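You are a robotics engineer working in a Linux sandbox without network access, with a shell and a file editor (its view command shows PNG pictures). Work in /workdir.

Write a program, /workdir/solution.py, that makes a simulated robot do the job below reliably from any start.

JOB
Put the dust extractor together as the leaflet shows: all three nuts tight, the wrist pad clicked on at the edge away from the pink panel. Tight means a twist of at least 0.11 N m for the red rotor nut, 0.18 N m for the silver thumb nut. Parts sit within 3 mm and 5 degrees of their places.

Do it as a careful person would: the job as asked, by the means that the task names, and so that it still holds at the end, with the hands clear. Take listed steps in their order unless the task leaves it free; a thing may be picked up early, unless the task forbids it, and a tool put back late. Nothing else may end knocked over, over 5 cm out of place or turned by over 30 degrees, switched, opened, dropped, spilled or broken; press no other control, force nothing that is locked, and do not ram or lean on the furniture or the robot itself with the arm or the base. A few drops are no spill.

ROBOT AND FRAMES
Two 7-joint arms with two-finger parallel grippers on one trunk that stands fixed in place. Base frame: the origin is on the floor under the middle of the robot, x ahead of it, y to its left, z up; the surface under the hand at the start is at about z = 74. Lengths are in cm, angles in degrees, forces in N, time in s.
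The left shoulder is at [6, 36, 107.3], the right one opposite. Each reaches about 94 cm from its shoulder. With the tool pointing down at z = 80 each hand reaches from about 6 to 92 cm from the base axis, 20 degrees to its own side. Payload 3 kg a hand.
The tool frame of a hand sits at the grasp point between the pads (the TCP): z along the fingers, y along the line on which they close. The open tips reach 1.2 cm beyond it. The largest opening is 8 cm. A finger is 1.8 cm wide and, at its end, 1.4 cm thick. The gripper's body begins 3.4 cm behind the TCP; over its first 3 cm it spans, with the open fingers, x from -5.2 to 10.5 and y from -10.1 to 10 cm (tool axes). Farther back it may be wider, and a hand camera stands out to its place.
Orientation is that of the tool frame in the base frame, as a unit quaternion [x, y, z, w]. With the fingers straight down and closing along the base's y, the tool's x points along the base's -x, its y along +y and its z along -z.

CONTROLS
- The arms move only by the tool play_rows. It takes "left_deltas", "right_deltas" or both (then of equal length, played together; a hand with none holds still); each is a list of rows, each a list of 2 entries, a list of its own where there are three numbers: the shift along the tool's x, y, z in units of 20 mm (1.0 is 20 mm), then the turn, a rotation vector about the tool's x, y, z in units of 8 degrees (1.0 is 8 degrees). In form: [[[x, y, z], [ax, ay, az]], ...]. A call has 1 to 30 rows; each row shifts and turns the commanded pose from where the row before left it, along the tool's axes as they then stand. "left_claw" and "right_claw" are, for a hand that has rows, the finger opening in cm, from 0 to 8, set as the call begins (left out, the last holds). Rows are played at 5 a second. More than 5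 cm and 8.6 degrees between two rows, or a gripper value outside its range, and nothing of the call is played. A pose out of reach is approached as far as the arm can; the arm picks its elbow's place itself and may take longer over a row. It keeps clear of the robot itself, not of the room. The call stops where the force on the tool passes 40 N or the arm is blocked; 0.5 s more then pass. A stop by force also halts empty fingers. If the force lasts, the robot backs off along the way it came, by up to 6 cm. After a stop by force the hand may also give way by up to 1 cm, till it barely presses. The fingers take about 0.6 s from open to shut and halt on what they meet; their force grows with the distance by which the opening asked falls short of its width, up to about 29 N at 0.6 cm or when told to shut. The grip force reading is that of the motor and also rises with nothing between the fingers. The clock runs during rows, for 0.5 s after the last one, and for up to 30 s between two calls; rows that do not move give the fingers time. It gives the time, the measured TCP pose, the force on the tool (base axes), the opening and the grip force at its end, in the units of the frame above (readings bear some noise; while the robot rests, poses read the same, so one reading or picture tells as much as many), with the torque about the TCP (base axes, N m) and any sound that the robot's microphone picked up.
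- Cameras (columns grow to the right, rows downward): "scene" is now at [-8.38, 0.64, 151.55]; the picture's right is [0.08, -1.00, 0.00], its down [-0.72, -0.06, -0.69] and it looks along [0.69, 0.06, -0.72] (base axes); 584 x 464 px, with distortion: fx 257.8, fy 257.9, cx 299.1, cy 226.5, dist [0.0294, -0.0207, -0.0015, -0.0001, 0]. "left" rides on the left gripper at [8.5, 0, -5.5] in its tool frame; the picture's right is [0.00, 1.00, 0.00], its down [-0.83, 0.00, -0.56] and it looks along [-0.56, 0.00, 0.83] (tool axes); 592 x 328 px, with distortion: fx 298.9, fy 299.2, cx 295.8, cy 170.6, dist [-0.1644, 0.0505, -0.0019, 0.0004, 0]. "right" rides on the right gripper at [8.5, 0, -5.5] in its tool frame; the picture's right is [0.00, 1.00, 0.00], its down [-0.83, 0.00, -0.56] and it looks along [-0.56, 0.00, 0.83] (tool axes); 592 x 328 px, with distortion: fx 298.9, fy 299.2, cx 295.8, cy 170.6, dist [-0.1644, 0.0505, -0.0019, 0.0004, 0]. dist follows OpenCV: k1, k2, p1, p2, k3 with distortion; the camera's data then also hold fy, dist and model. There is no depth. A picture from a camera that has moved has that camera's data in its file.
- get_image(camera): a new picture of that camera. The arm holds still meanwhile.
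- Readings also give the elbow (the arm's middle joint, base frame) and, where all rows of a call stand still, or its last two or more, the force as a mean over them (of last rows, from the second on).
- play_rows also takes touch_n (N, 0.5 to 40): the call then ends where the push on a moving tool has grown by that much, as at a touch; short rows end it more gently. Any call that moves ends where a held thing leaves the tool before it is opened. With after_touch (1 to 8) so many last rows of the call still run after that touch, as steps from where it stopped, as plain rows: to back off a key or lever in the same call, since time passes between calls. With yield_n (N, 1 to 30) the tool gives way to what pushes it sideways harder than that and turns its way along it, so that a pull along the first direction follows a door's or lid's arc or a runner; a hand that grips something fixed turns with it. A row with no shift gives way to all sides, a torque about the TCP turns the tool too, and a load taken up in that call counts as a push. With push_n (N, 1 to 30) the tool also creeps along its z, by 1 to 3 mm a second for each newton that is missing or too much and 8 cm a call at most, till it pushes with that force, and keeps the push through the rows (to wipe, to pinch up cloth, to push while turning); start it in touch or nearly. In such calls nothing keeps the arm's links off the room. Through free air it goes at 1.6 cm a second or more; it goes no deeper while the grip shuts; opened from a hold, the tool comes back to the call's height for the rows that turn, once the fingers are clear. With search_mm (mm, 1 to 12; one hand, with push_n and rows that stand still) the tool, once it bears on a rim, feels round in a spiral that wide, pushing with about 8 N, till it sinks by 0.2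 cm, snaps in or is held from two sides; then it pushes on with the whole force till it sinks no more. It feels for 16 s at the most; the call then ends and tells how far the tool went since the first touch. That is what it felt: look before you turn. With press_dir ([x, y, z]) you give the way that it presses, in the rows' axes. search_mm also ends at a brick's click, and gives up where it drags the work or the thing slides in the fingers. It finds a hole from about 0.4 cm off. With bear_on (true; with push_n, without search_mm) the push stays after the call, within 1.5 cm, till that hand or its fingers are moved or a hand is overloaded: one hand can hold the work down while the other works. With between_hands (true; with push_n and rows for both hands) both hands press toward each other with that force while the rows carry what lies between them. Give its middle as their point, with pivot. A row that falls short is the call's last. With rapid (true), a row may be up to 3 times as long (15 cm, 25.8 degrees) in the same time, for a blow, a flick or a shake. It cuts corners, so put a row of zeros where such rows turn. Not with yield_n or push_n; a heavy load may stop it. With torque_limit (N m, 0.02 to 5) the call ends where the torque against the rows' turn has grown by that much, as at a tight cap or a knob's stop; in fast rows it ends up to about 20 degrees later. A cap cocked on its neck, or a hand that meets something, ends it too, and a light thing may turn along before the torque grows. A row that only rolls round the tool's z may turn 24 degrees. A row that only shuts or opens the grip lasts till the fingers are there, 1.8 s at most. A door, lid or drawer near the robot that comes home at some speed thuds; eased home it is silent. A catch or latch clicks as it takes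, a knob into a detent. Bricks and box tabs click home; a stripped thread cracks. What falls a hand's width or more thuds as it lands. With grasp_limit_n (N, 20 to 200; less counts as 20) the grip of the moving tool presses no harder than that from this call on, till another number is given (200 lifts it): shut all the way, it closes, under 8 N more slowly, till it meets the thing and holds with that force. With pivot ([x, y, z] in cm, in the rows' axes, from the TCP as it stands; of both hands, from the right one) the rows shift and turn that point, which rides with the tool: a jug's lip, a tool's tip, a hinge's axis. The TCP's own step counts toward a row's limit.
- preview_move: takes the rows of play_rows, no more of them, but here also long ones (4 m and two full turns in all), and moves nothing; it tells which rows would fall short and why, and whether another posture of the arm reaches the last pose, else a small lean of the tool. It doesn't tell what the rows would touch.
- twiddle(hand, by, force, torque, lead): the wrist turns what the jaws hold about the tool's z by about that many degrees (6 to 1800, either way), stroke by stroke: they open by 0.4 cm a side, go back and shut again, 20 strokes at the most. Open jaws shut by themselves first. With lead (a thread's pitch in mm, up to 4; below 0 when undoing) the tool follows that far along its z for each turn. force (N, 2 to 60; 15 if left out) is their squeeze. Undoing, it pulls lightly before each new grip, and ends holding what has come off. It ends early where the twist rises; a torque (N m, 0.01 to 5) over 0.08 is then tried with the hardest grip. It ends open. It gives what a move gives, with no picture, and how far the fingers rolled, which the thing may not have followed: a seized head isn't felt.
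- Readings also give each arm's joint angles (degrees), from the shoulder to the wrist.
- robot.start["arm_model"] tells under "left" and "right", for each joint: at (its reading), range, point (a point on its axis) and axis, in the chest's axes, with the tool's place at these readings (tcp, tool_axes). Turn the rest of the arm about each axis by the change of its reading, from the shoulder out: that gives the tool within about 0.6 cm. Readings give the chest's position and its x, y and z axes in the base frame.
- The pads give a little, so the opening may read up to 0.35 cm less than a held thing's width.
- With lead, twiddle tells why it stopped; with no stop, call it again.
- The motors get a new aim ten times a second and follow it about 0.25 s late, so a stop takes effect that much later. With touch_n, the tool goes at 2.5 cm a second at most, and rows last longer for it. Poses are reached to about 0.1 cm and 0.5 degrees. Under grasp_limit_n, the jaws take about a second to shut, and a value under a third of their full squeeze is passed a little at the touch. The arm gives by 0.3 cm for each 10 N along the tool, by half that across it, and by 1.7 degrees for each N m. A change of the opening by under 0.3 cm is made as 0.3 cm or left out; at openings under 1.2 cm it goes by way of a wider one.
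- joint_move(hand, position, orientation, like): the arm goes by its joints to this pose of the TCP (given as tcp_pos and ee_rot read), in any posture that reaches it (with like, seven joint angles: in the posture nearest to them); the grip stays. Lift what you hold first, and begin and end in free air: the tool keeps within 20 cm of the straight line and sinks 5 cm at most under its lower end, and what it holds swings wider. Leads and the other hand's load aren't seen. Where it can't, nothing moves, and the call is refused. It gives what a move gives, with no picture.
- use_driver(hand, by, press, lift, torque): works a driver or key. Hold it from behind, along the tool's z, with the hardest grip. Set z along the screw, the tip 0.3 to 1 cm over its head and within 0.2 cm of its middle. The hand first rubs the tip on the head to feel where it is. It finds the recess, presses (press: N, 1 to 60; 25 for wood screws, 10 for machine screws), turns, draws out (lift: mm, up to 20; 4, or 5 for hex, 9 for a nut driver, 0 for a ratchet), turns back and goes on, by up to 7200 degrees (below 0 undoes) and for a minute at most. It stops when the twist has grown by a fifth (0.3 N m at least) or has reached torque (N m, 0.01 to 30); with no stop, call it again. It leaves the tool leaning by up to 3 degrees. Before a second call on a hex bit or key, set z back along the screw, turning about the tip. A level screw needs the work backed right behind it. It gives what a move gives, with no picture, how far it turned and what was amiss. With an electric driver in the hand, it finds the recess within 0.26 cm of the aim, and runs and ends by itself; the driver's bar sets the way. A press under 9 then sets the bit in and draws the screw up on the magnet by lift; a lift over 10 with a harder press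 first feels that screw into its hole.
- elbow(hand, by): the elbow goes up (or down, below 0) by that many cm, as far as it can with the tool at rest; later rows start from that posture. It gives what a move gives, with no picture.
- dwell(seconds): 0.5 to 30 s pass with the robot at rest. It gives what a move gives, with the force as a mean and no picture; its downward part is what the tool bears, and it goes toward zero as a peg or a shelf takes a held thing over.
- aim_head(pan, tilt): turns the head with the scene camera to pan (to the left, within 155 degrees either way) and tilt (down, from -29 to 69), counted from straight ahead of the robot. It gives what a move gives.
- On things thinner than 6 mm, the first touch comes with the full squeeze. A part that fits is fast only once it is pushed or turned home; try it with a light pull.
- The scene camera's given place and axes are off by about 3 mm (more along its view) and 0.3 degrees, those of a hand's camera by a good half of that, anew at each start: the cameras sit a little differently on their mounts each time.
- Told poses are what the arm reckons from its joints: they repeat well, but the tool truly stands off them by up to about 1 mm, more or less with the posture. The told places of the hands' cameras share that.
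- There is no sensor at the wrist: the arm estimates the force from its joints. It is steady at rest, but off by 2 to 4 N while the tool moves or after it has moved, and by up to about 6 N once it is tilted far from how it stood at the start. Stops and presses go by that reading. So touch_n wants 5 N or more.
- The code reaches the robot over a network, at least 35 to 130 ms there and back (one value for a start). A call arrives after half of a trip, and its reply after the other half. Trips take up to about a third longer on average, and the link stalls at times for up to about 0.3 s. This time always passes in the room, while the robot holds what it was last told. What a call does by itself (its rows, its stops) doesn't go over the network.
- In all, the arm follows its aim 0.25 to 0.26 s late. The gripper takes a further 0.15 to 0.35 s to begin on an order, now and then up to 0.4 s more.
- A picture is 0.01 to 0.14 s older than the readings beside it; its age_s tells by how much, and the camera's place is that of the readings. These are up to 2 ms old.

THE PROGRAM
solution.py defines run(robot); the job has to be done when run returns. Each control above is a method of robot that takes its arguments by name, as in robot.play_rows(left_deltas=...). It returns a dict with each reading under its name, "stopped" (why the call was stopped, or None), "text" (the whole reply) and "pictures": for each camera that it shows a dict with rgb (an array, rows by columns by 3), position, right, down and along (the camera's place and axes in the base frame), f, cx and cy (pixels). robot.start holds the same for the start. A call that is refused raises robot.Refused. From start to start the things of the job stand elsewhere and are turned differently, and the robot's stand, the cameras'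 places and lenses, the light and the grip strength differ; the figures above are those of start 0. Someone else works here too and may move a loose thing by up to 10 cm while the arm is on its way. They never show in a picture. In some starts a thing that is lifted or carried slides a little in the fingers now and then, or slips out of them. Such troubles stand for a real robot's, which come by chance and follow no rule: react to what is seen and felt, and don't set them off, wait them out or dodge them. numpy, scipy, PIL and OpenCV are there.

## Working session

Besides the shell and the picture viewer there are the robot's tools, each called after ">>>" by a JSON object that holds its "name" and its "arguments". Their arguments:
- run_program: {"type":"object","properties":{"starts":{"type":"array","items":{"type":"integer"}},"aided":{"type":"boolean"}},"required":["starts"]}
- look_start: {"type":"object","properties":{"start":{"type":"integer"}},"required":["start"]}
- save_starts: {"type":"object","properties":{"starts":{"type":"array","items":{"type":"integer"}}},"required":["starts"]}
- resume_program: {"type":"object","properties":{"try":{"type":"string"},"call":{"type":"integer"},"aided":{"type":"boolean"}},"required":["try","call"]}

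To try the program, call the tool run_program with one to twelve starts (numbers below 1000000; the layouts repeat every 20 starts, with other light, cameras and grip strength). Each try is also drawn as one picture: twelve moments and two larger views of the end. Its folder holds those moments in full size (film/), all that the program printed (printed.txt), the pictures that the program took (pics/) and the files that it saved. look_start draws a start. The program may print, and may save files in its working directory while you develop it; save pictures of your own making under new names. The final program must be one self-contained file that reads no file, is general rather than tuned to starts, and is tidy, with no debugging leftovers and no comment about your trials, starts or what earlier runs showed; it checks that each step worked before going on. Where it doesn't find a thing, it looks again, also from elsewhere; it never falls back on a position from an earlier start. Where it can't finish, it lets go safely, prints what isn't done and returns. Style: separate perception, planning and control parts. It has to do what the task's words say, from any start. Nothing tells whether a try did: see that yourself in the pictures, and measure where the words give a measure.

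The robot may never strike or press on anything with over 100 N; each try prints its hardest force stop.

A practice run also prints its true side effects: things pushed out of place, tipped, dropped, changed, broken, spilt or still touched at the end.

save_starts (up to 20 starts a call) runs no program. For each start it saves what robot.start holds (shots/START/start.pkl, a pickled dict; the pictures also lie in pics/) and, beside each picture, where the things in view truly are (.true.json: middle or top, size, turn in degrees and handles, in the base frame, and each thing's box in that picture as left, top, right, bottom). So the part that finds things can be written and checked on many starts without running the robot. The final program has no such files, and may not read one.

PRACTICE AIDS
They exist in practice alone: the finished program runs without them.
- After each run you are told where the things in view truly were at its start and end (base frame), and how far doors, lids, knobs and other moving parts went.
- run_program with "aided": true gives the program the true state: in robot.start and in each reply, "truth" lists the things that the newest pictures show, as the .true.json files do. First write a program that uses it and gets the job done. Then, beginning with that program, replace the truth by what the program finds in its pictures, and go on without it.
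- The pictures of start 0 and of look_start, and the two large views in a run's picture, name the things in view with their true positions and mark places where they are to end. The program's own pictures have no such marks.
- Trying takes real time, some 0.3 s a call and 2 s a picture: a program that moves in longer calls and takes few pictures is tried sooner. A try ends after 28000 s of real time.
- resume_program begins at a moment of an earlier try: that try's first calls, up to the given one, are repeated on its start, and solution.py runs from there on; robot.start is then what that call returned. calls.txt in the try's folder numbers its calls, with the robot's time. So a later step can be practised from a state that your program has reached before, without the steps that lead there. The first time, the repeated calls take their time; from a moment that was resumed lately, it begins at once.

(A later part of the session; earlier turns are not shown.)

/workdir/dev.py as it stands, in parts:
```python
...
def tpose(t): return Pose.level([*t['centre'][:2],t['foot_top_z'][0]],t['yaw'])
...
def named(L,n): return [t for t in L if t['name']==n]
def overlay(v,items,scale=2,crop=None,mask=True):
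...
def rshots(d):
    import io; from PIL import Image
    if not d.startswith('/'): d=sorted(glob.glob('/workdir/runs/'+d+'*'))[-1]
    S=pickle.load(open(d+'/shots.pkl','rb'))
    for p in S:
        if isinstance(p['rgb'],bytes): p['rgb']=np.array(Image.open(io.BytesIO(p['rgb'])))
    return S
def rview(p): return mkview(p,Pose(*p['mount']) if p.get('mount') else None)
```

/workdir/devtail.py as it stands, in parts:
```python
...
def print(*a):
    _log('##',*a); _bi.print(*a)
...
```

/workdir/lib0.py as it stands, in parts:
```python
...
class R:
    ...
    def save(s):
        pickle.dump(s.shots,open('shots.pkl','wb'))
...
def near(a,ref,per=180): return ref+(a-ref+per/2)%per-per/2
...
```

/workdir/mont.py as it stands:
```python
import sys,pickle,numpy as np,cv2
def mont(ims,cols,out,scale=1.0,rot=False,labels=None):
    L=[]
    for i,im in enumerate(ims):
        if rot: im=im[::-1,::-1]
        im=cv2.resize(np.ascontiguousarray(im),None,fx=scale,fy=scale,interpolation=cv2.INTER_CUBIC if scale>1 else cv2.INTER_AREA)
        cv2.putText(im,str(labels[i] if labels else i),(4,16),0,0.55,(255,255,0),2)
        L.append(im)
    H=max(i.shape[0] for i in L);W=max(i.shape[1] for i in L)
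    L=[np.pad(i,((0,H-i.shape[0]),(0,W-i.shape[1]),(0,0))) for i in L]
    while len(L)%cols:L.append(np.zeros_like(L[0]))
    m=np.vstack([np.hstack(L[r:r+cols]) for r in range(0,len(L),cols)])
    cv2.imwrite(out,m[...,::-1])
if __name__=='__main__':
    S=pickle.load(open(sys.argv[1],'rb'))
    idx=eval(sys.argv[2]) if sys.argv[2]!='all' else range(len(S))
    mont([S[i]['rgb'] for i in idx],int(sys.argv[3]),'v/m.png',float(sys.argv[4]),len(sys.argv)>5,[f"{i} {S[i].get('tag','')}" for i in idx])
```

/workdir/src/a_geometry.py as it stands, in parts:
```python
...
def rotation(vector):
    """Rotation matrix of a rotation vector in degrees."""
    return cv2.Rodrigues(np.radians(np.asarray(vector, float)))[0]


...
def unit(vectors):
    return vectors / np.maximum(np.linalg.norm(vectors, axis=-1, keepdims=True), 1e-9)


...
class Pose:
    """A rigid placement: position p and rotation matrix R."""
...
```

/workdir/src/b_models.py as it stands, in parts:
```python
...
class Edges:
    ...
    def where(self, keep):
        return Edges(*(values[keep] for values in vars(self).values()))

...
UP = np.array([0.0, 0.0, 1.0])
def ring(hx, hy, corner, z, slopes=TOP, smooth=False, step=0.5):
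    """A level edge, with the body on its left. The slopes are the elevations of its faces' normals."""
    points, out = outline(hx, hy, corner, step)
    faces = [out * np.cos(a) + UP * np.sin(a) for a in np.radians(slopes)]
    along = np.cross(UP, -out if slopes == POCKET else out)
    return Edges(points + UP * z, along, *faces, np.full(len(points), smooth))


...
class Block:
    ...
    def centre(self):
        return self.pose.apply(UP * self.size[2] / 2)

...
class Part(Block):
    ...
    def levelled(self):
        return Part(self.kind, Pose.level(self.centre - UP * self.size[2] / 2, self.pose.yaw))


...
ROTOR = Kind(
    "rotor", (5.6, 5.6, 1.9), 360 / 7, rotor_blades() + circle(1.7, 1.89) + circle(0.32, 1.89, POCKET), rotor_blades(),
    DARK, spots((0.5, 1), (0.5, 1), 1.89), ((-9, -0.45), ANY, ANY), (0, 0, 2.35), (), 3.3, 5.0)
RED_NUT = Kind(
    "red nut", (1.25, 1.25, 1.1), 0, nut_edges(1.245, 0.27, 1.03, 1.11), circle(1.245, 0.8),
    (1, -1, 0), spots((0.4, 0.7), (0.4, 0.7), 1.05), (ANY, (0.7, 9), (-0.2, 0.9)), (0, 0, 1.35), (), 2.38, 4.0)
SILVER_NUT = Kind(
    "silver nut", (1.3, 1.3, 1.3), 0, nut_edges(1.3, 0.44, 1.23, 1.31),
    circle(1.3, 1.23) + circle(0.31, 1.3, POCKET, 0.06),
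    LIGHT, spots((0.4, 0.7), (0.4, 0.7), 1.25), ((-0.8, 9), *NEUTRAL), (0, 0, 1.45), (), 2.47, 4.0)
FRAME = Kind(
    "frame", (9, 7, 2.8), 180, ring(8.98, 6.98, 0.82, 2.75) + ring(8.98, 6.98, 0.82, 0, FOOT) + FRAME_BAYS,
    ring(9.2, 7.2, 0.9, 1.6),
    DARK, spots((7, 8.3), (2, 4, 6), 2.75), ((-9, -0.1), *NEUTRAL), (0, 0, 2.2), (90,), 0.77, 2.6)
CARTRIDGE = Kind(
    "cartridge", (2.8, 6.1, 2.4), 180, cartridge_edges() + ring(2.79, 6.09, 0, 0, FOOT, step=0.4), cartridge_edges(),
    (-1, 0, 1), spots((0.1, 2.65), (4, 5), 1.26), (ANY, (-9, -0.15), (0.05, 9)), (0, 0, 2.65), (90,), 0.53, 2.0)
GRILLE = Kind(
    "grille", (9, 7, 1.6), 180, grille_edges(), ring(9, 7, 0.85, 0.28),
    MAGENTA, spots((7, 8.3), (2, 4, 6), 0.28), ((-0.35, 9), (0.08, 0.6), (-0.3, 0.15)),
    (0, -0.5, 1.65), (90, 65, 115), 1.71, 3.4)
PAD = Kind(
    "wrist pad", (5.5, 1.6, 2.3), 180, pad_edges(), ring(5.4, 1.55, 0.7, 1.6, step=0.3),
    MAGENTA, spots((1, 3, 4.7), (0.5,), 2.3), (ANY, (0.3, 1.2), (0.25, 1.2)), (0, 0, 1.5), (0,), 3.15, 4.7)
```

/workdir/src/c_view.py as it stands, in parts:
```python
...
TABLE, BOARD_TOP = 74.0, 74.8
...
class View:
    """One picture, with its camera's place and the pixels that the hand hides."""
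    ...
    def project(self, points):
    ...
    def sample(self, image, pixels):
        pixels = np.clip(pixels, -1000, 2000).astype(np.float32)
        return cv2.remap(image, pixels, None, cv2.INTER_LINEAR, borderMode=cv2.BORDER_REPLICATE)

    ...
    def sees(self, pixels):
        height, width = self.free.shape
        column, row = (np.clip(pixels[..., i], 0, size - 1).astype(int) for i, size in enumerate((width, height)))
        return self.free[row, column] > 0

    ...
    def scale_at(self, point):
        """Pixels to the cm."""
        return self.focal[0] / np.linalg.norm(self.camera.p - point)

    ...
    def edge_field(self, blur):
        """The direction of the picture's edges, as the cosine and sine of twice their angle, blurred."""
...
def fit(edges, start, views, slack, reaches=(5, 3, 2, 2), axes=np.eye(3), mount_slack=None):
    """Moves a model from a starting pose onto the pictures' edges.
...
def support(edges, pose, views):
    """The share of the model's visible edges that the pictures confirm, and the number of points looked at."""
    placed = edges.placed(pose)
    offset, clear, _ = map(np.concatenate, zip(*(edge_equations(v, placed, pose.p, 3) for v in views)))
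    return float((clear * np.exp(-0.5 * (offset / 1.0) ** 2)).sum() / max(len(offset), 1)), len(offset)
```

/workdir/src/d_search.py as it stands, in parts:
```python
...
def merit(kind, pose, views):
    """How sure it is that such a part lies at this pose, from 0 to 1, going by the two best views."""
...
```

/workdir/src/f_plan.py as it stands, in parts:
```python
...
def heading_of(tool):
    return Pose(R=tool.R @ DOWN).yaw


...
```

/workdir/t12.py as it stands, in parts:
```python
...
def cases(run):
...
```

View /workdir/v/a.png

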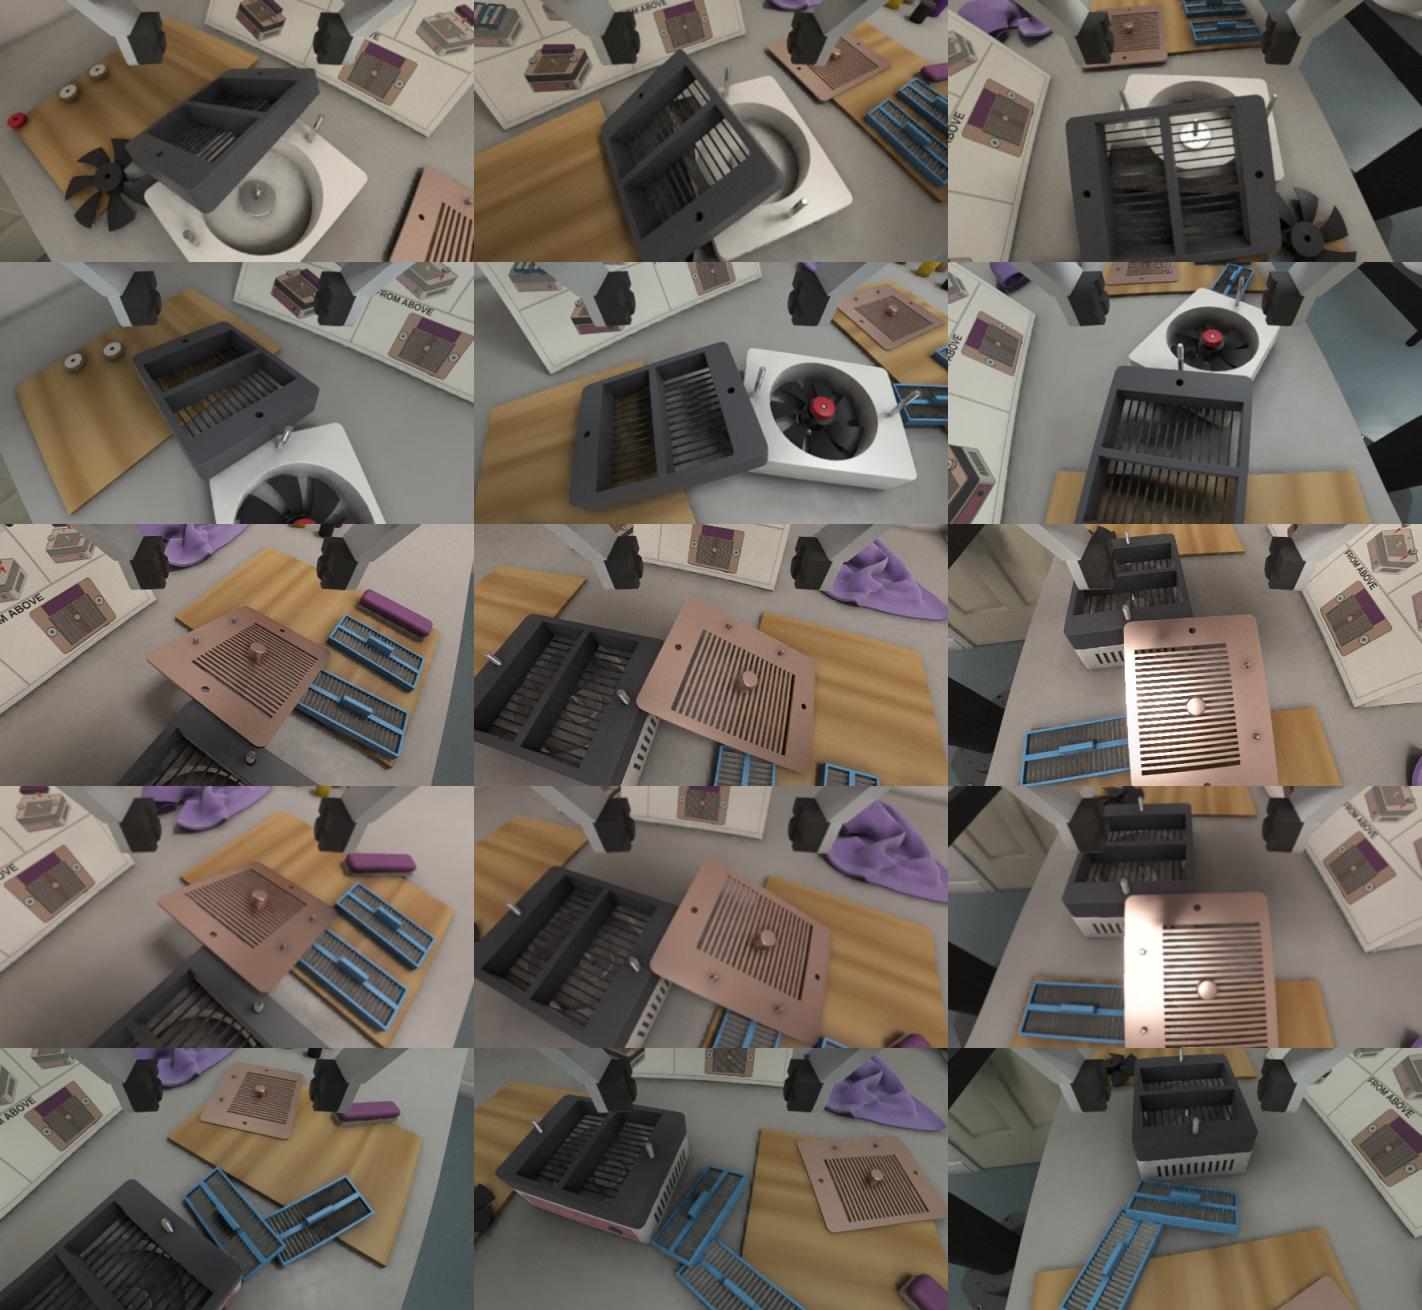

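```bash
cd /workdir && cat > h1.py <<'E'
def rate(kind, turns, places, views, blur):
    """How well each of many poses explains the views, by colour and by edges blurred that much."""
    contour = kind.contour.where(slice(None, None, len(kind.contour.point) // 30 + 1))
    inward = np.cross(UP, contour.along) * blur
    edges = kind.edges.where(slice(None, None, len(kind.edges.point) // 90 + 1))
    def placed(points):
        return (turns @ points.T).transpose(0, 2, 1).astype(np.float32) + places[:, None].astype(np.float32)
    total = 0
    for view in views:
        def mean(values, pixels, shown=True):
            seen = view.sees(pixels) & shown
            return (values * seen).sum(1) / (0.7 * seen.sum(1) + 0.3 * np.broadcast_to(shown, seen.shape).sum(1) + 1)
        colour, tint = view.likeness(kind)
        pixels = view.project(placed(np.array(kind.spots)))
        score = mean(view.sample(colour, pixels), pixels)
        inner, outer = (view.project(placed(contour.point + side * inward)) for side in (1, -1))
        score = score * 0.5 + mean(np.tanh((view.sample(tint, inner) - view.sample(tint, outer)) / 0.15), outer)*WC(blur)
        if blur < 0.7:
            eye = np.einsum("nij,ni->nj", turns, view.camera.p - places)
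            first, second = (eye @ face.T > (face * edges.point).sum(1) for face in (edges.face1, edges.face2))
            shown = np.where(edges.smooth, first != second, first | second)
            pixels = view.project(placed(edges.point))
            x, y = np.moveaxis(unit(view.project(placed(edges.point + 0.05 * edges.along)) - pixels), -1, 0)
            field = view.sample(view.edge_field(0.5 * blur * view.scale_at(places.mean(0))), pixels)
            score = score + WE * mean(field[..., 0] * (y * y - x * x) - field[..., 1] * 2 * x * y, pixels, shown)
        total = total + score
    return total
WE=2; WC=lambda b:min(1,b/0.5)
def likeness(self, kind):
    if kind not in self.fields:
        logs = np.log(self.image + 8)
        red, green, blue = np.moveaxis(logs, -1, 0)
        colours = np.stack([logs.mean(2) - self.lightness, red - green, blue - green], -1)
        low, high = np.array(kind.colour).T
        off = np.maximum(np.maximum(low - colours, colours - high), 0).sum(-1)
        self.fields[kind] = [cv2.GaussianBlur(i.astype(np.float32), (0, 0), 2) for i in (np.exp(-(off / 0.2) ** 2), logs @ np.float32(kind.tint))]
    return self.fields[kind]
View.likeness = likeness

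def hunt(kind, views, centre, radius=11, seed=0, N=100000):
    random = np.random.default_rng(seed)
    middle = UP * kind.size[2] / 2
    tilt = np.where(random.random(N) < (0.5 if kind.size[1] < 3 else 0), np.degrees(np.arccos(random.uniform(-1, 1, N))), random.uniform(0, 60, N))
    turns = Rotation.from_euler("ZYZ", np.stack([random.uniform(0, 360, N), tilt, random.uniform(0, 360, N)], 1), degrees=True).as_matrix()
    centres = np.c_[centre[:2] + random.uniform(-radius, radius, (N, 2)), TABLE + abs(turns[:, 2]) @ (kind.size - middle) * 0.9 + random.exponential(2.0, N)]
    def rated(turns, centres, blur):
        places = centres - turns @ middle
        return np.concatenate([rate(kind, turns[i:i + 2000], places[i:i + 2000], views, blur) for i in range(0, len(turns), 2000)])
    scale = min(1, kind.size[1] / 5 + 0.3)
    scores = rated(turns, centres, 1.5 * scale)
    for keep, step in STAGES:
        best = np.argsort(-scores)[:keep]
        turns, centres = turns[best], centres[best]
        step = step * scale
        for _ in range(3):
            kicks = random.normal(0, step, (keep, 24, 6)) * random.uniform(0.2, 1, (keep, 24, 1)); kicks[:, 0] = 0
            T = Rotation.from_rotvec(kicks[..., 3:].reshape(-1, 3) / (0.6 * kind.radius)).as_matrix() @ turns.repeat(24, 0)
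            C = (centres[:, None] + kicks[..., :3]).reshape(-1, 3)
            s = rated(T, C, step).reshape(keep, 24)
            pick = s.argmax(1) + 24 * np.arange(keep)
            turns, centres, scores = T[pick], C[pick], s.max(1)
    out = []
    for i in np.argsort(-scores)[:8]:
        pose = fit(kind.edges, Pose(centres[i] - turns[i] @ middle, turns[i]), views, (0.5, 0.5, 0.5, 5, 5, 5), (6, 4, 3, 2, 2))
        out.append((merit(kind, pose, views), scores[i], Part(kind, pose)))
    return sorted(out, key=lambda e: -e[0])
STAGES=[(400,1.5),(200,1.0),(100,0.65),(50,0.4),(25,0.25),(12,0.15)]
E
cat > t14.py <<'E'
from t12 import *
import time,os
exec(open('h1.py').read())
KINDS={k.name:k for k in (ROTOR,RED_NUT,SILVER_NUT,FRAME,CARTRIDGE,GRILLE,PAD)}
def allcases():
    if os.path.exists('cases.pkl'): return pickle.load(open('cases.pkl','rb'))
    C=cases('022')
    S=rshots('024_start10')
    C.append(dict(start='10',kind='frame',dist='real',shots=[S[i] for i in (28,29,30)],res=''))
    pickle.dump(C,open('cases.pkl','wb')); return C
def truth(c,near):
    nm={'red nut':'red rotor nut','silver nut':'silver thumb nut'}.get(c['kind'],c['kind'])
    T=[t for p in c['shots'] for t in p['truth'] if t['name'].endswith(nm)]
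    return min(T,key=lambda t:np.linalg.norm(np.array(t['centre'][:2])-near[:2])) if T else None
def target(V):
    v=V[len(V)//2]; return v.tool.p+rotation([0,0,heading_of(v.tool)])@[0.45*15-4,0,-15]
if __name__=='__main__':
    C=allcases(); ims=[]
    for n,c in enumerate(C):
        k=KINDS[c['kind']]
        if not k.period or (sys.argv[1:] and str(n) not in sys.argv): continue
        V=[rview(p) for p in c['shots']]; cen=target(V); t0=time.time()
        r=hunt(k,V,cen); t=truth(c,cen); m,s,p=r[0]
        print(n,k.name,'%.1fs'%(time.time()-t0),'m',' '.join('%.2f'%x[0] for x in r),'s%.2f'%s,np.round(p.centre,1),'t%.0f y%.0f'%(p.pose.tilt,p.pose.yaw),'T',t and (t['centre'],t['tilt'],t['yaw']))
        ims.append(overlay(V[1],[(k.edges,p.pose)],1,mask=False)[:,100:-100])
    while len(ims)%4: ims.append(ims[0]*0)
    Image.fromarray(np.vstack([np.hstack(ims[i:i+4]) for i in range(0,len(ims),4)])).save('v/a.png')
E
export OMP_NUM_THREADS=1 OPENBLAS_NUM_THREADS=1; python3 t14.py | grep -v "seated directly"
```

```text
0 rotor 2.3s m 0.76 0.76 0.76 0.76 0.75 0.75 0.75 0.75 s5.53 [60.8 18.  74.9] t0 y-33 T ([60.8, 18.1, 74.9], 0, 18.0)
2 frame 2.6s m 0.85 0.85 0.85 0.85 0.85 0.85 0.85 0.85 s4.91 [70.1 14.7 76.2] t0 y171 T ([70.2, 14.7, 76.2], 0, 171.0)
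3 frame 2.6s m 0.83 0.83 0.83 0.83 0.83 0.83 0.83 0.83 s5.15 [72.9 21.5 76.2] t0 y-9 T ([72.9, 21.5, 76.2], 0, 171.0)
4 frame 2.6s m 0.73 0.73 0.73 0.73 0.73 0.73 0.73 0.73 s4.52 [67.2  7.6 79.6] t30 y-179 T ([67.3, 7.6, 79.7], 30, 179.0)
5 grille 2.5s m 0.83 0.83 0.83 0.83 0.83 0.83 0.83 0.83 s5.13 [ 73.  -21.4  78.9] t21 y-91 T ([73.2, -21.4, 78.9], 21, -91.0)
6 grille 2.6s m 0.84 0.84 0.84 0.84 0.84 0.84 0.84 0.84 s5.06 [67.5 -8.6 83.4] t15 y-89 T ([67.6, -8.6, 83.4], 15, -89.0)
7 cartridge 2.4s m 0.89 0.89 0.89 0.89 0.89 0.89 0.83 0.71 s6.47 [ 66.  -13.5  82.6] t0 y-139 T ([65.7, -12.0, 80.1], 0, -136.0)
8 wrist pad 2.6s m 0.78 0.78 0.78 0.78 0.74 0.74 0.74 0.74 s5.73 [ 63.3 -27.5  77.1] t22 y-84 T ([63.1, -27.5, 77.2], 0, 96.0)
9 grille 2.7s m 0.80 0.80 0.80 0.80 0.80 0.80 0.80 0.80 s4.96 [ 74.5 -14.3  79. ] t22 y91 T ([74.6, -14.3, 79.0], 22, 91.0)
10 grille 2.6s m 0.78 0.78 0.78 0.78 0.78 0.78 0.78 0.78 s4.93 [ 72.7 -12.9  79.1] t23 y90 T ([72.8, -12.9, 79.1], 23, 90.0)
11 grille 2.6s m 0.81 0.81 0.81 0.81 0.81 0.81 0.81 0.80 s5.21 [65.4  1.3 83.5] t8 y90 T ([65.4, 1.3, 83.5], 8, 90.0)
13 cartridge 2.4s m 0.87 0.87 0.87 0.87 0.87 0.87 0.87 0.87 s6.23 [ 61.9 -23.7  76. ] t0 y149 T ([61.9, -23.7, 76.0], 0, -31.0)
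14 cartridge 2.4s m 0.76 0.76 0.76 0.76 0.76 0.70 0.70 0.70 s5.39 [ 62.1 -23.6  76. ] t7 y-27 T ([69.9, -17.3, 76.0], 19, -106.0)
17 wrist pad 2.6s m 0.82 0.79 0.79 0.62 0.62 0.58 0.58 0.58 s5.30 [ 58.7 -15.3  75.6] t89 y16 T ([58.7, -15.3, 75.6], 90, 17.0)
18 rotor 2.3s m 0.74 0.74 0.74 0.73 0.73 0.73 0.73 0.73 s5.08 [68.2 -3.8 79.4] t3 y78 T ([68.3, -3.9, 79.5], 3, 130.0)
19 rotor 2.3s m 0.79 0.79 0.79 0.79 0.79 0.79 0.79 0.79 s5.80 [ 65.7 -11.4  79.5] t0 y73 T ([65.8, -11.5, 79.5], 0, 124.0)
21 frame 2.8s m 0.80 0.80 0.80 0.80 0.80 0.80 0.80 0.80 s5.00 [67.4 16.1 78.1] t12 y-67 T ([67.5, 16.1, 78.1], 12, -67.0)
22 frame 2.9s m 0.80 0.80 0.80 0.80 0.80 0.80 0.80 0.80 s4.87 [73.8  9.4 78.4] t12 y78 T ([73.7, 9.5, 78.4], 12, -102.0)
```

```bash
cd /workdir && for s in 3 11; do grep -m3 -A0 "find silver nut" runs/024_start$s/log.txt | cut -c1-200; grep -m2 "loose silver" runs/024_start$s/log.txt; done; cat > t15.py <<'E'
from dev import *
from PIL import Image
rows=[]
for d,c in (('024_start3',(52.8,36.6,75.1)),('024_start11',(68,31.2,75.1))):
    S=rshots(d); ims=[]
    for p in S[:3]:
        v=rview(p); u=v.project(np.array(c)).astype(int); im=np.pad(p['rgb'],((50,50),(50,50),(0,0)))[u[1]+15:u[1]+85,u[0]+15:u[0]+85]
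        ims.append(cv2.resize(im[::-1,::-1],(280,280),interpolation=cv2.INTER_CUBIC) if im.shape[:2]==(70,70) else np.zeros((280,280,3),np.uint8))
    rows.append(np.hstack(ims))
Image.fromarray(np.vstack(rows)).save('v/a.png')
E
python3 t15.py
```

```text
  48.0    find silver nut 0.86(48.07 32.58 74.73 y0.0 t5.5) 0.66(94.70 32.29 75.00 y4.2 t47.1) 0.59(93.90 4.45 74.16 y1.5 t59.3) 1.9s
  48.0    find silver nut 0.76(58.22 11.91 74.99 y0.1 t46.5) 0.65(88.92 12.24 74.20 y-0.2 t44.4) 0.60(85.01 9.98 75.00 y5.0 t54.1) 1.6s
--
 468.3    find silver nut 0.79(48.09 32.53 74.73 y0.0 t1.6) 0.54(52.86 36.02 74.45 y2.0 t54.7) 1.5s
  48.0   loose silver nut (48.06 32.52 74.72 y0.0 t0.0)
  48.0   loose silver nut (58.22 12.38 74.79 y0.1 t0.0)
  52.4    find silver nut 0.86(63.55 27.39 74.83 y-0.7 t9.5) 0.76(93.20 2.88 74.17 y1.3 t51.6) 0.67(93.02 6.21 75.03 y2.5 t45.6) 2.1s
  52.4    find silver nut 0.70(94.37 -9.39 74.99 y-7.6 t45.7) 0.53(64.79 7.36 74.15 y0.6 t44.2) 0.43(92.10 -35.50 74.16 y-0.7 t43.3) 1.7s
--
 485.0    find silver nut 0.78(63.39 27.29 74.81 y-0.1 t1.4) 0.60(67.88 30.79 74.70 y0.6 t46.5) 1.4s
  52.4   loose silver nut (63.45 27.36 74.82 y-0.7 t0.0)
  52.4   loose silver nut (93.70 2.97 73.92 y1.3 t0.0)
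```

View /workdir/v/a.png

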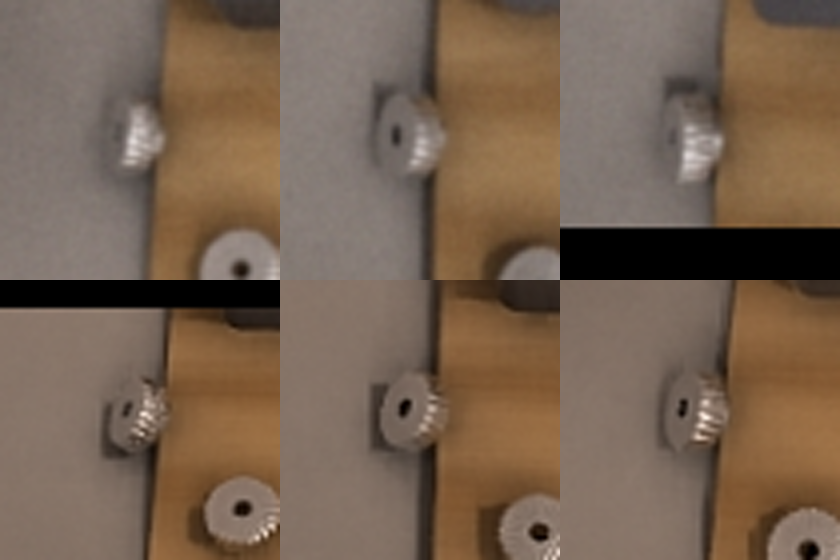

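```bash
cd /workdir && ls -d runs/01[2-9]* runs/02[024]* | tr '\n' ' '; ls data | tr '\n' ' '; cat > t15.py <<'E'
from t14 import *
C=allcases(); ims=[]
def crop(p,c,r=2.6):
    v=rview(p); u=v.project(np.array(c)).astype(int); k=int(r*v.scale_at(np.array(c))); im=np.pad(p['rgb'],((200,200),(200,200),(0,0)))[u[1]+200-k:u[1]+200+k,u[0]+200-k:u[0]+200+k]
    return cv2.resize(im[::-1,::-1],(220,220),interpolation=cv2.INTER_CUBIC) if im.shape[:2]==(2*k,2*k) else np.zeros((220,220,3),np.uint8)
for n,c in enumerate(C):
    if not KINDS[c['kind']].period:
        V=[rview(p) for p in c['shots']]; t=truth(c,target(V)); print(n,c['kind'],t['centre'],t['tilt'])
        if n in (12,20): ims+= [crop(p,t['centre']) for p in c['shots']]
for d,c in (('024_start3',(52.8,36.6,75.1)),('024_start11',(68,31.2,75.1))):
    S=rshots(d); P=[p for p in S if p['tag'] in('locate silver nut','approach silver nut')][:3]; ims+=[crop(p,c) for p in P]
Image.fromarray(np.vstack([np.hstack(ims[i:i+6]) for i in range(0,len(ims),6)])).save('v/a.png')
E
python3 t15.py
```

```text
runs/012_start5 runs/012_start9 runs/013_start0 runs/013_start1 runs/013_start2 runs/013_start3 runs/013_start4 runs/013_start5 runs/013_start6 runs/013_start7 runs/013_start8 runs/013_start9 runs/014_start10 runs/014_start11 runs/014_start12 runs/014_start13 runs/014_start14 runs/014_start15 runs/014_start16 runs/014_start17 runs/014_start18 runs/014_start19 runs/015_start11 runs/015_start5 runs/016_start12 runs/017_start12 runs/017_start5 runs/018_start12 runs/019_start12 runs/020_start12 runs/020_start3 runs/020_start5 runs/020_start7 runs/022_start0 runs/022_start1 runs/022_start10 runs/022_start11 runs/022_start12 runs/022_start13 runs/022_start14 runs/022_start15 runs/022_start2 runs/022_start4 runs/022_start6 runs/022_start9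 runs/024_start0 runs/024_start1 runs/024_start10 runs/024_start11 runs/024_start12 runs/024_start13 runs/024_start2 runs/024_start3 runs/024_start4 runs/024_start6 runs/024_start8 runs/024_start9 0 1 10 11 12 13 14 15 16 17 18 19 2 3 4 5 6 7 8 9 1 red nut [65.7, 15.7, 74.5] 0
12 red nut [66.7, -1.9, 76.9] 171
15 silver nut [65.9, 7.9, 74.6] 0
16 silver nut [65.9, 7.5, 74.6] 0
20 red nut [67.0, -4.4, 76.8] 20
```

View /workdir/v/a.png

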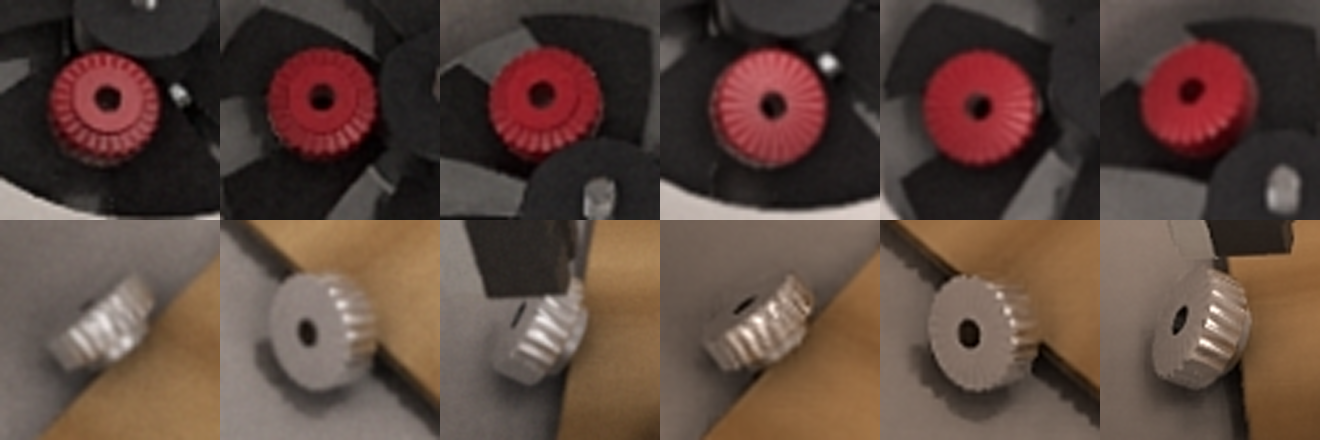

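```bash
cd /workdir && cat > t15.py <<'E'
from t14 import *
C=allcases(); ims=[]
def crop(p,c,r=2.6,n=220):
    v=rview(p); u=v.project(np.array(c)).astype(int); k=int(r*v.scale_at(np.array(c))); im=np.pad(p['rgb'],((200,200),(200,200),(0,0)))[u[1]+200-k:u[1]+200+k,u[0]+200-k:u[0]+200+k]
    return cv2.resize(im[::-1,::-1],(n,n),interpolation=cv2.INTER_CUBIC) if im.shape[:2]==(2*k,2*k) else np.zeros((n,n,3),np.uint8)
if __name__=='__main__':
  for n in (8,17):
    c=C[n]; V=[rview(p) for p in c['shots']]; t=truth(c,target(V)); ims+= [crop(p,t['centre'],7,400) for p in c['shots']]
  Image.fromarray(np.vstack([np.hstack(ims[i:i+3]) for i in range(0,len(ims),3)])).save('v/a.png')
E
python3 t15.py
```

```text
(no output)
```

View /workdir/v/a.png

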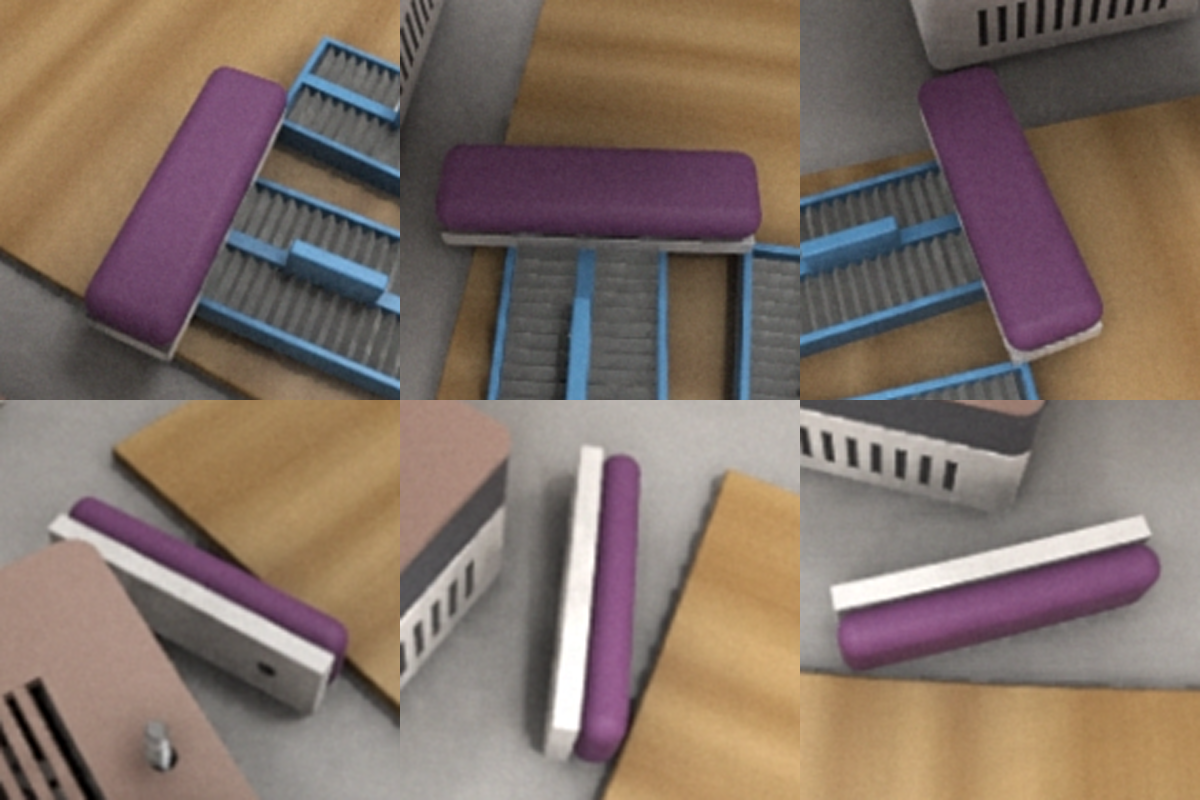

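```bash
cd /workdir && cat > t16.py <<'E'
from t14 import *
C=allcases()
def pad(hb,r,zc,wx,wy,bx,by):
    edges=ring(bx,by,0,0,(0,-90),step=0.3)+ring(bx,by,0,hb,(0,0),step=0.3)
    for slope in range(-60,90,10):
        inset,z=r*(1-np.cos(np.radians(slope))), zc+r*np.sin(np.radians(slope))
        edges+=ring(wx-inset,wy-inset,max(r-inset,0.11),z,(slope-5,slope+5),True,0.3)
    return edges
sets=[]
for n in (8,17):
    c=C[n]; V=[rview(p) for p in c['shots']]; r=hunt(PAD,V,target(V)); p=r[0][2]
    sets.append([V,p.levelled().pose if n==8 else p.pose])
for d in ('024_start0','024_start1','024_start9'):
    S=rshots(d); P=[p for p in S if p['tag'] in('locate wrist pad','approach wrist pad')][:3]; V=[rview(p) for p in P]
    sets.append([V,tpose(named(P[0]['truth'],'wrist pad')[0])])
def ev(x,show=False):
    e=pad(*x); tot=0
    for s in sets:
        pose=fit(e,s[1],s[0],(.3,.3,.3,5,5,5),(4,3,2,2)); su=support(e,pose,s[0])[0]; tot+=su
        if show: print(ps(pose),'%.2f'%su)
    return tot
x=np.array([0.85,0.72,1.57,5.5,1.6,5.45,1.5]); best=ev(x,True)
for it in range(3):
    for i in range(7):
        for dlt in (0.05,-0.05,0.025,-0.025):
            y=x.copy(); y[i]+=dlt; v=ev(y)
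            if v>best: best,x=v,y
print(x,best); ev(x,True)
for s in sets: print('old %.2f'%support(PAD.edges,fit(PAD.edges,s[1],s[0],(.3,.3,.3,5,5,5),(4,3,2,2)),s[0])[0])
E
python3 t16.py
```

```text
Traceback (most recent call last):
  File "/workdir/t16.py", line 15, in <module>
    sets.append([V,tpose(named(P[0]['truth'],'wrist pad')[0])])
                               ~^^^
IndexError: list index out of range
```

```bash
cd /workdir && sed -i "s/P=\[p for p in S if p\['tag'\] in('locate wrist pad','approach wrist pad')\]\[:3\]/P=[p for p in S if p['tag'] in('locate wrist pad','approach wrist pad','locate','approach') or 'pad' in p['tag']][:3]; print([p['tag'] for p in P])/" t16.py && grep -c . runs/024_start0/log.txt && grep "shot" runs/024_start0/log.txt | tail -6
```

```text
597
 702.4    shot 57 look_down
 707.2    shot 58 locate wrist pad
 710.3    shot 59 locate wrist pad
 714.2    shot 60 approach wrist pad
 727.8    shot 61 aim wrist pad
 740.7    shot 62 look_down
```

```bash
cd /workdir && sed -i "s/; print(\[p\['tag'\] for p in P\])//; s/ or 'pad' in p\['tag'\]//; s/,'locate','approach')/)/; s/named(P\[0\]\['truth'\],'wrist pad')/named(sum([p['truth'] for p in S],[]),'wrist pad')/" t16.py && python3 t16.py
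```

```text
(63.29 -27.53 76.03 y-83.88 t3.67) 0.70
(58.43 -14.15 75.51 y16.31 t88.60) 0.74
(56.63 -28.90 74.79 y-0.02 t0.54) 0.77Traceback (most recent call last):
  File "/workdir/t16.py", line 22, in <module>
    x=np.array([0.85,0.72,1.57,5.5,1.6,5.45,1.5]); best=ev(x,True)
                                                        ~~^^^^^^^^
  File "/workdir/t16.py", line 19, in ev
    pose=fit(e,s[1],s[0],(.3,.3,.3,5,5,5),(4,3,2,2)); su=support(e,pose,s[0])[0]; tot+=su
  File "/workdir/src/c_view.py", line 134, in fit
    offset, clear, slopes = map(np.concatenate, zip(*(edge_equations(v, placed, pose.p, reach) for v in views)))
    ^^^^^^^^^^^^^^^^^^^^^
ValueError: not enough values to unpack (expected 3, got 0)
```

```bash
cd /workdir && python3 - <<'E'
from dev import *
for d in ('024_start0','024_start1','024_start9'):
    S=rshots(d); print(len(S),[p['tag'] for p in S[-6:]],[t['name'] for t in S[-4]['truth']])
E
ls -la runs/024_start1/
```

```text
63 ['look_down', 'locate wrist pad', 'locate wrist pad', 'approach wrist pad', 'aim wrist pad', 'look_down'] ['extractor housing', 'extractor rotor', 'filter frame', 'filter cartridge', 'filter cartridge', 'extractor grille', 'red rotor nut', 'silver thumb nut', 'silver thumb nut', 'wrist pad', 'filter board', 'black powder jar', 'rotor board', 'purple powder jar', 'yellow powder jar', 'beige powder jar']
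58 ['locate silver nut', 'locate silver nut', 'locate silver nut', 'locate silver nut', 'locate silver nut', 'locate silver nut'] ['extractor housing', 'extractor rotor', 'filter frame', 'filter cartridge', 'filter cartridge', 'extractor grille', 'red rotor nut', 'silver thumb nut', 'silver thumb nut', 'wrist pad', 'rotor board', 'filter board', 'black powder jar', 'yellow powder jar', 'purple powder jar', 'green lacquer bottle']
63 ['look_down', 'locate wrist pad', 'locate wrist pad', 'approach wrist pad', 'aim wrist pad', 'look_down'] ['extractor housing', 'extractor rotor', 'filter frame', 'filter cartridge', 'filter cartridge', 'extractor grille', 'red rotor nut', 'silver thumb nut', 'silver thumb nut', 'wrist pad', 'filter board', 'black powder jar', 'purple powder jar', 'yellow powder jar', 'beige powder jar', 'green lacquer bottle']
total 18784
drwxr-xr-x  4 agent agent     4096 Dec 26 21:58 .
drwxr-xr-x 75 agent agent     4096 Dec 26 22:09 ..
-rw-r--r--  1 agent agent     9549 Jan  1  1970 calls.txt
drwxr-xr-x  2 agent agent     4096 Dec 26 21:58 film
-rw-r--r--  1 agent agent  1178080 Jan  1  1970 film.png
-rw-r--r--  1 agent agent    57300 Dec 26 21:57 log.txt
drwxr-xr-x  2 agent agent     4096 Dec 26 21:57 pics
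-rw-r--r--  1 agent agent       28 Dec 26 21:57 printed.txt
-rw-r--r--  1 agent agent 17880125 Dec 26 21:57 shots.pkl
-rw-r--r--  1 agent agent    74085 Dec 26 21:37 solution.py
```

```bash
cd /workdir && sed -i "s|d=sorted(glob.glob('/workdir/runs/'+d+'\*'))\[-1\]|d='/workdir/runs/'+d|" dev.py && python3 t16.py
```

```text
(63.29 -27.53 76.03 y-83.88 t3.67) 0.70
(58.43 -14.15 75.51 y16.31 t88.60) 0.74
(56.63 -28.90 74.79 y-0.02 t0.54) 0.77
(60.57 -39.43 74.76 y-105.14 t1.67) 0.74
(67.27 -34.40 74.79 y45.22 t0.97) 0.68
[0.85  0.82  1.47  5.525 1.625 5.4   1.5  ] 3.783564886527067
(63.29 -27.53 76.11 y-83.90 t5.86) 0.73
(58.42 -14.17 75.52 y16.46 t88.14) 0.75
(56.63 -28.89 74.83 y-0.01 t0.31) 0.81
(60.55 -39.42 74.79 y-105.17 t0.61) 0.76
(67.32 -34.41 74.78 y45.20 t2.84) 0.73
old 0.70
old 0.84
old 0.83
old 0.79
old 0.71
```

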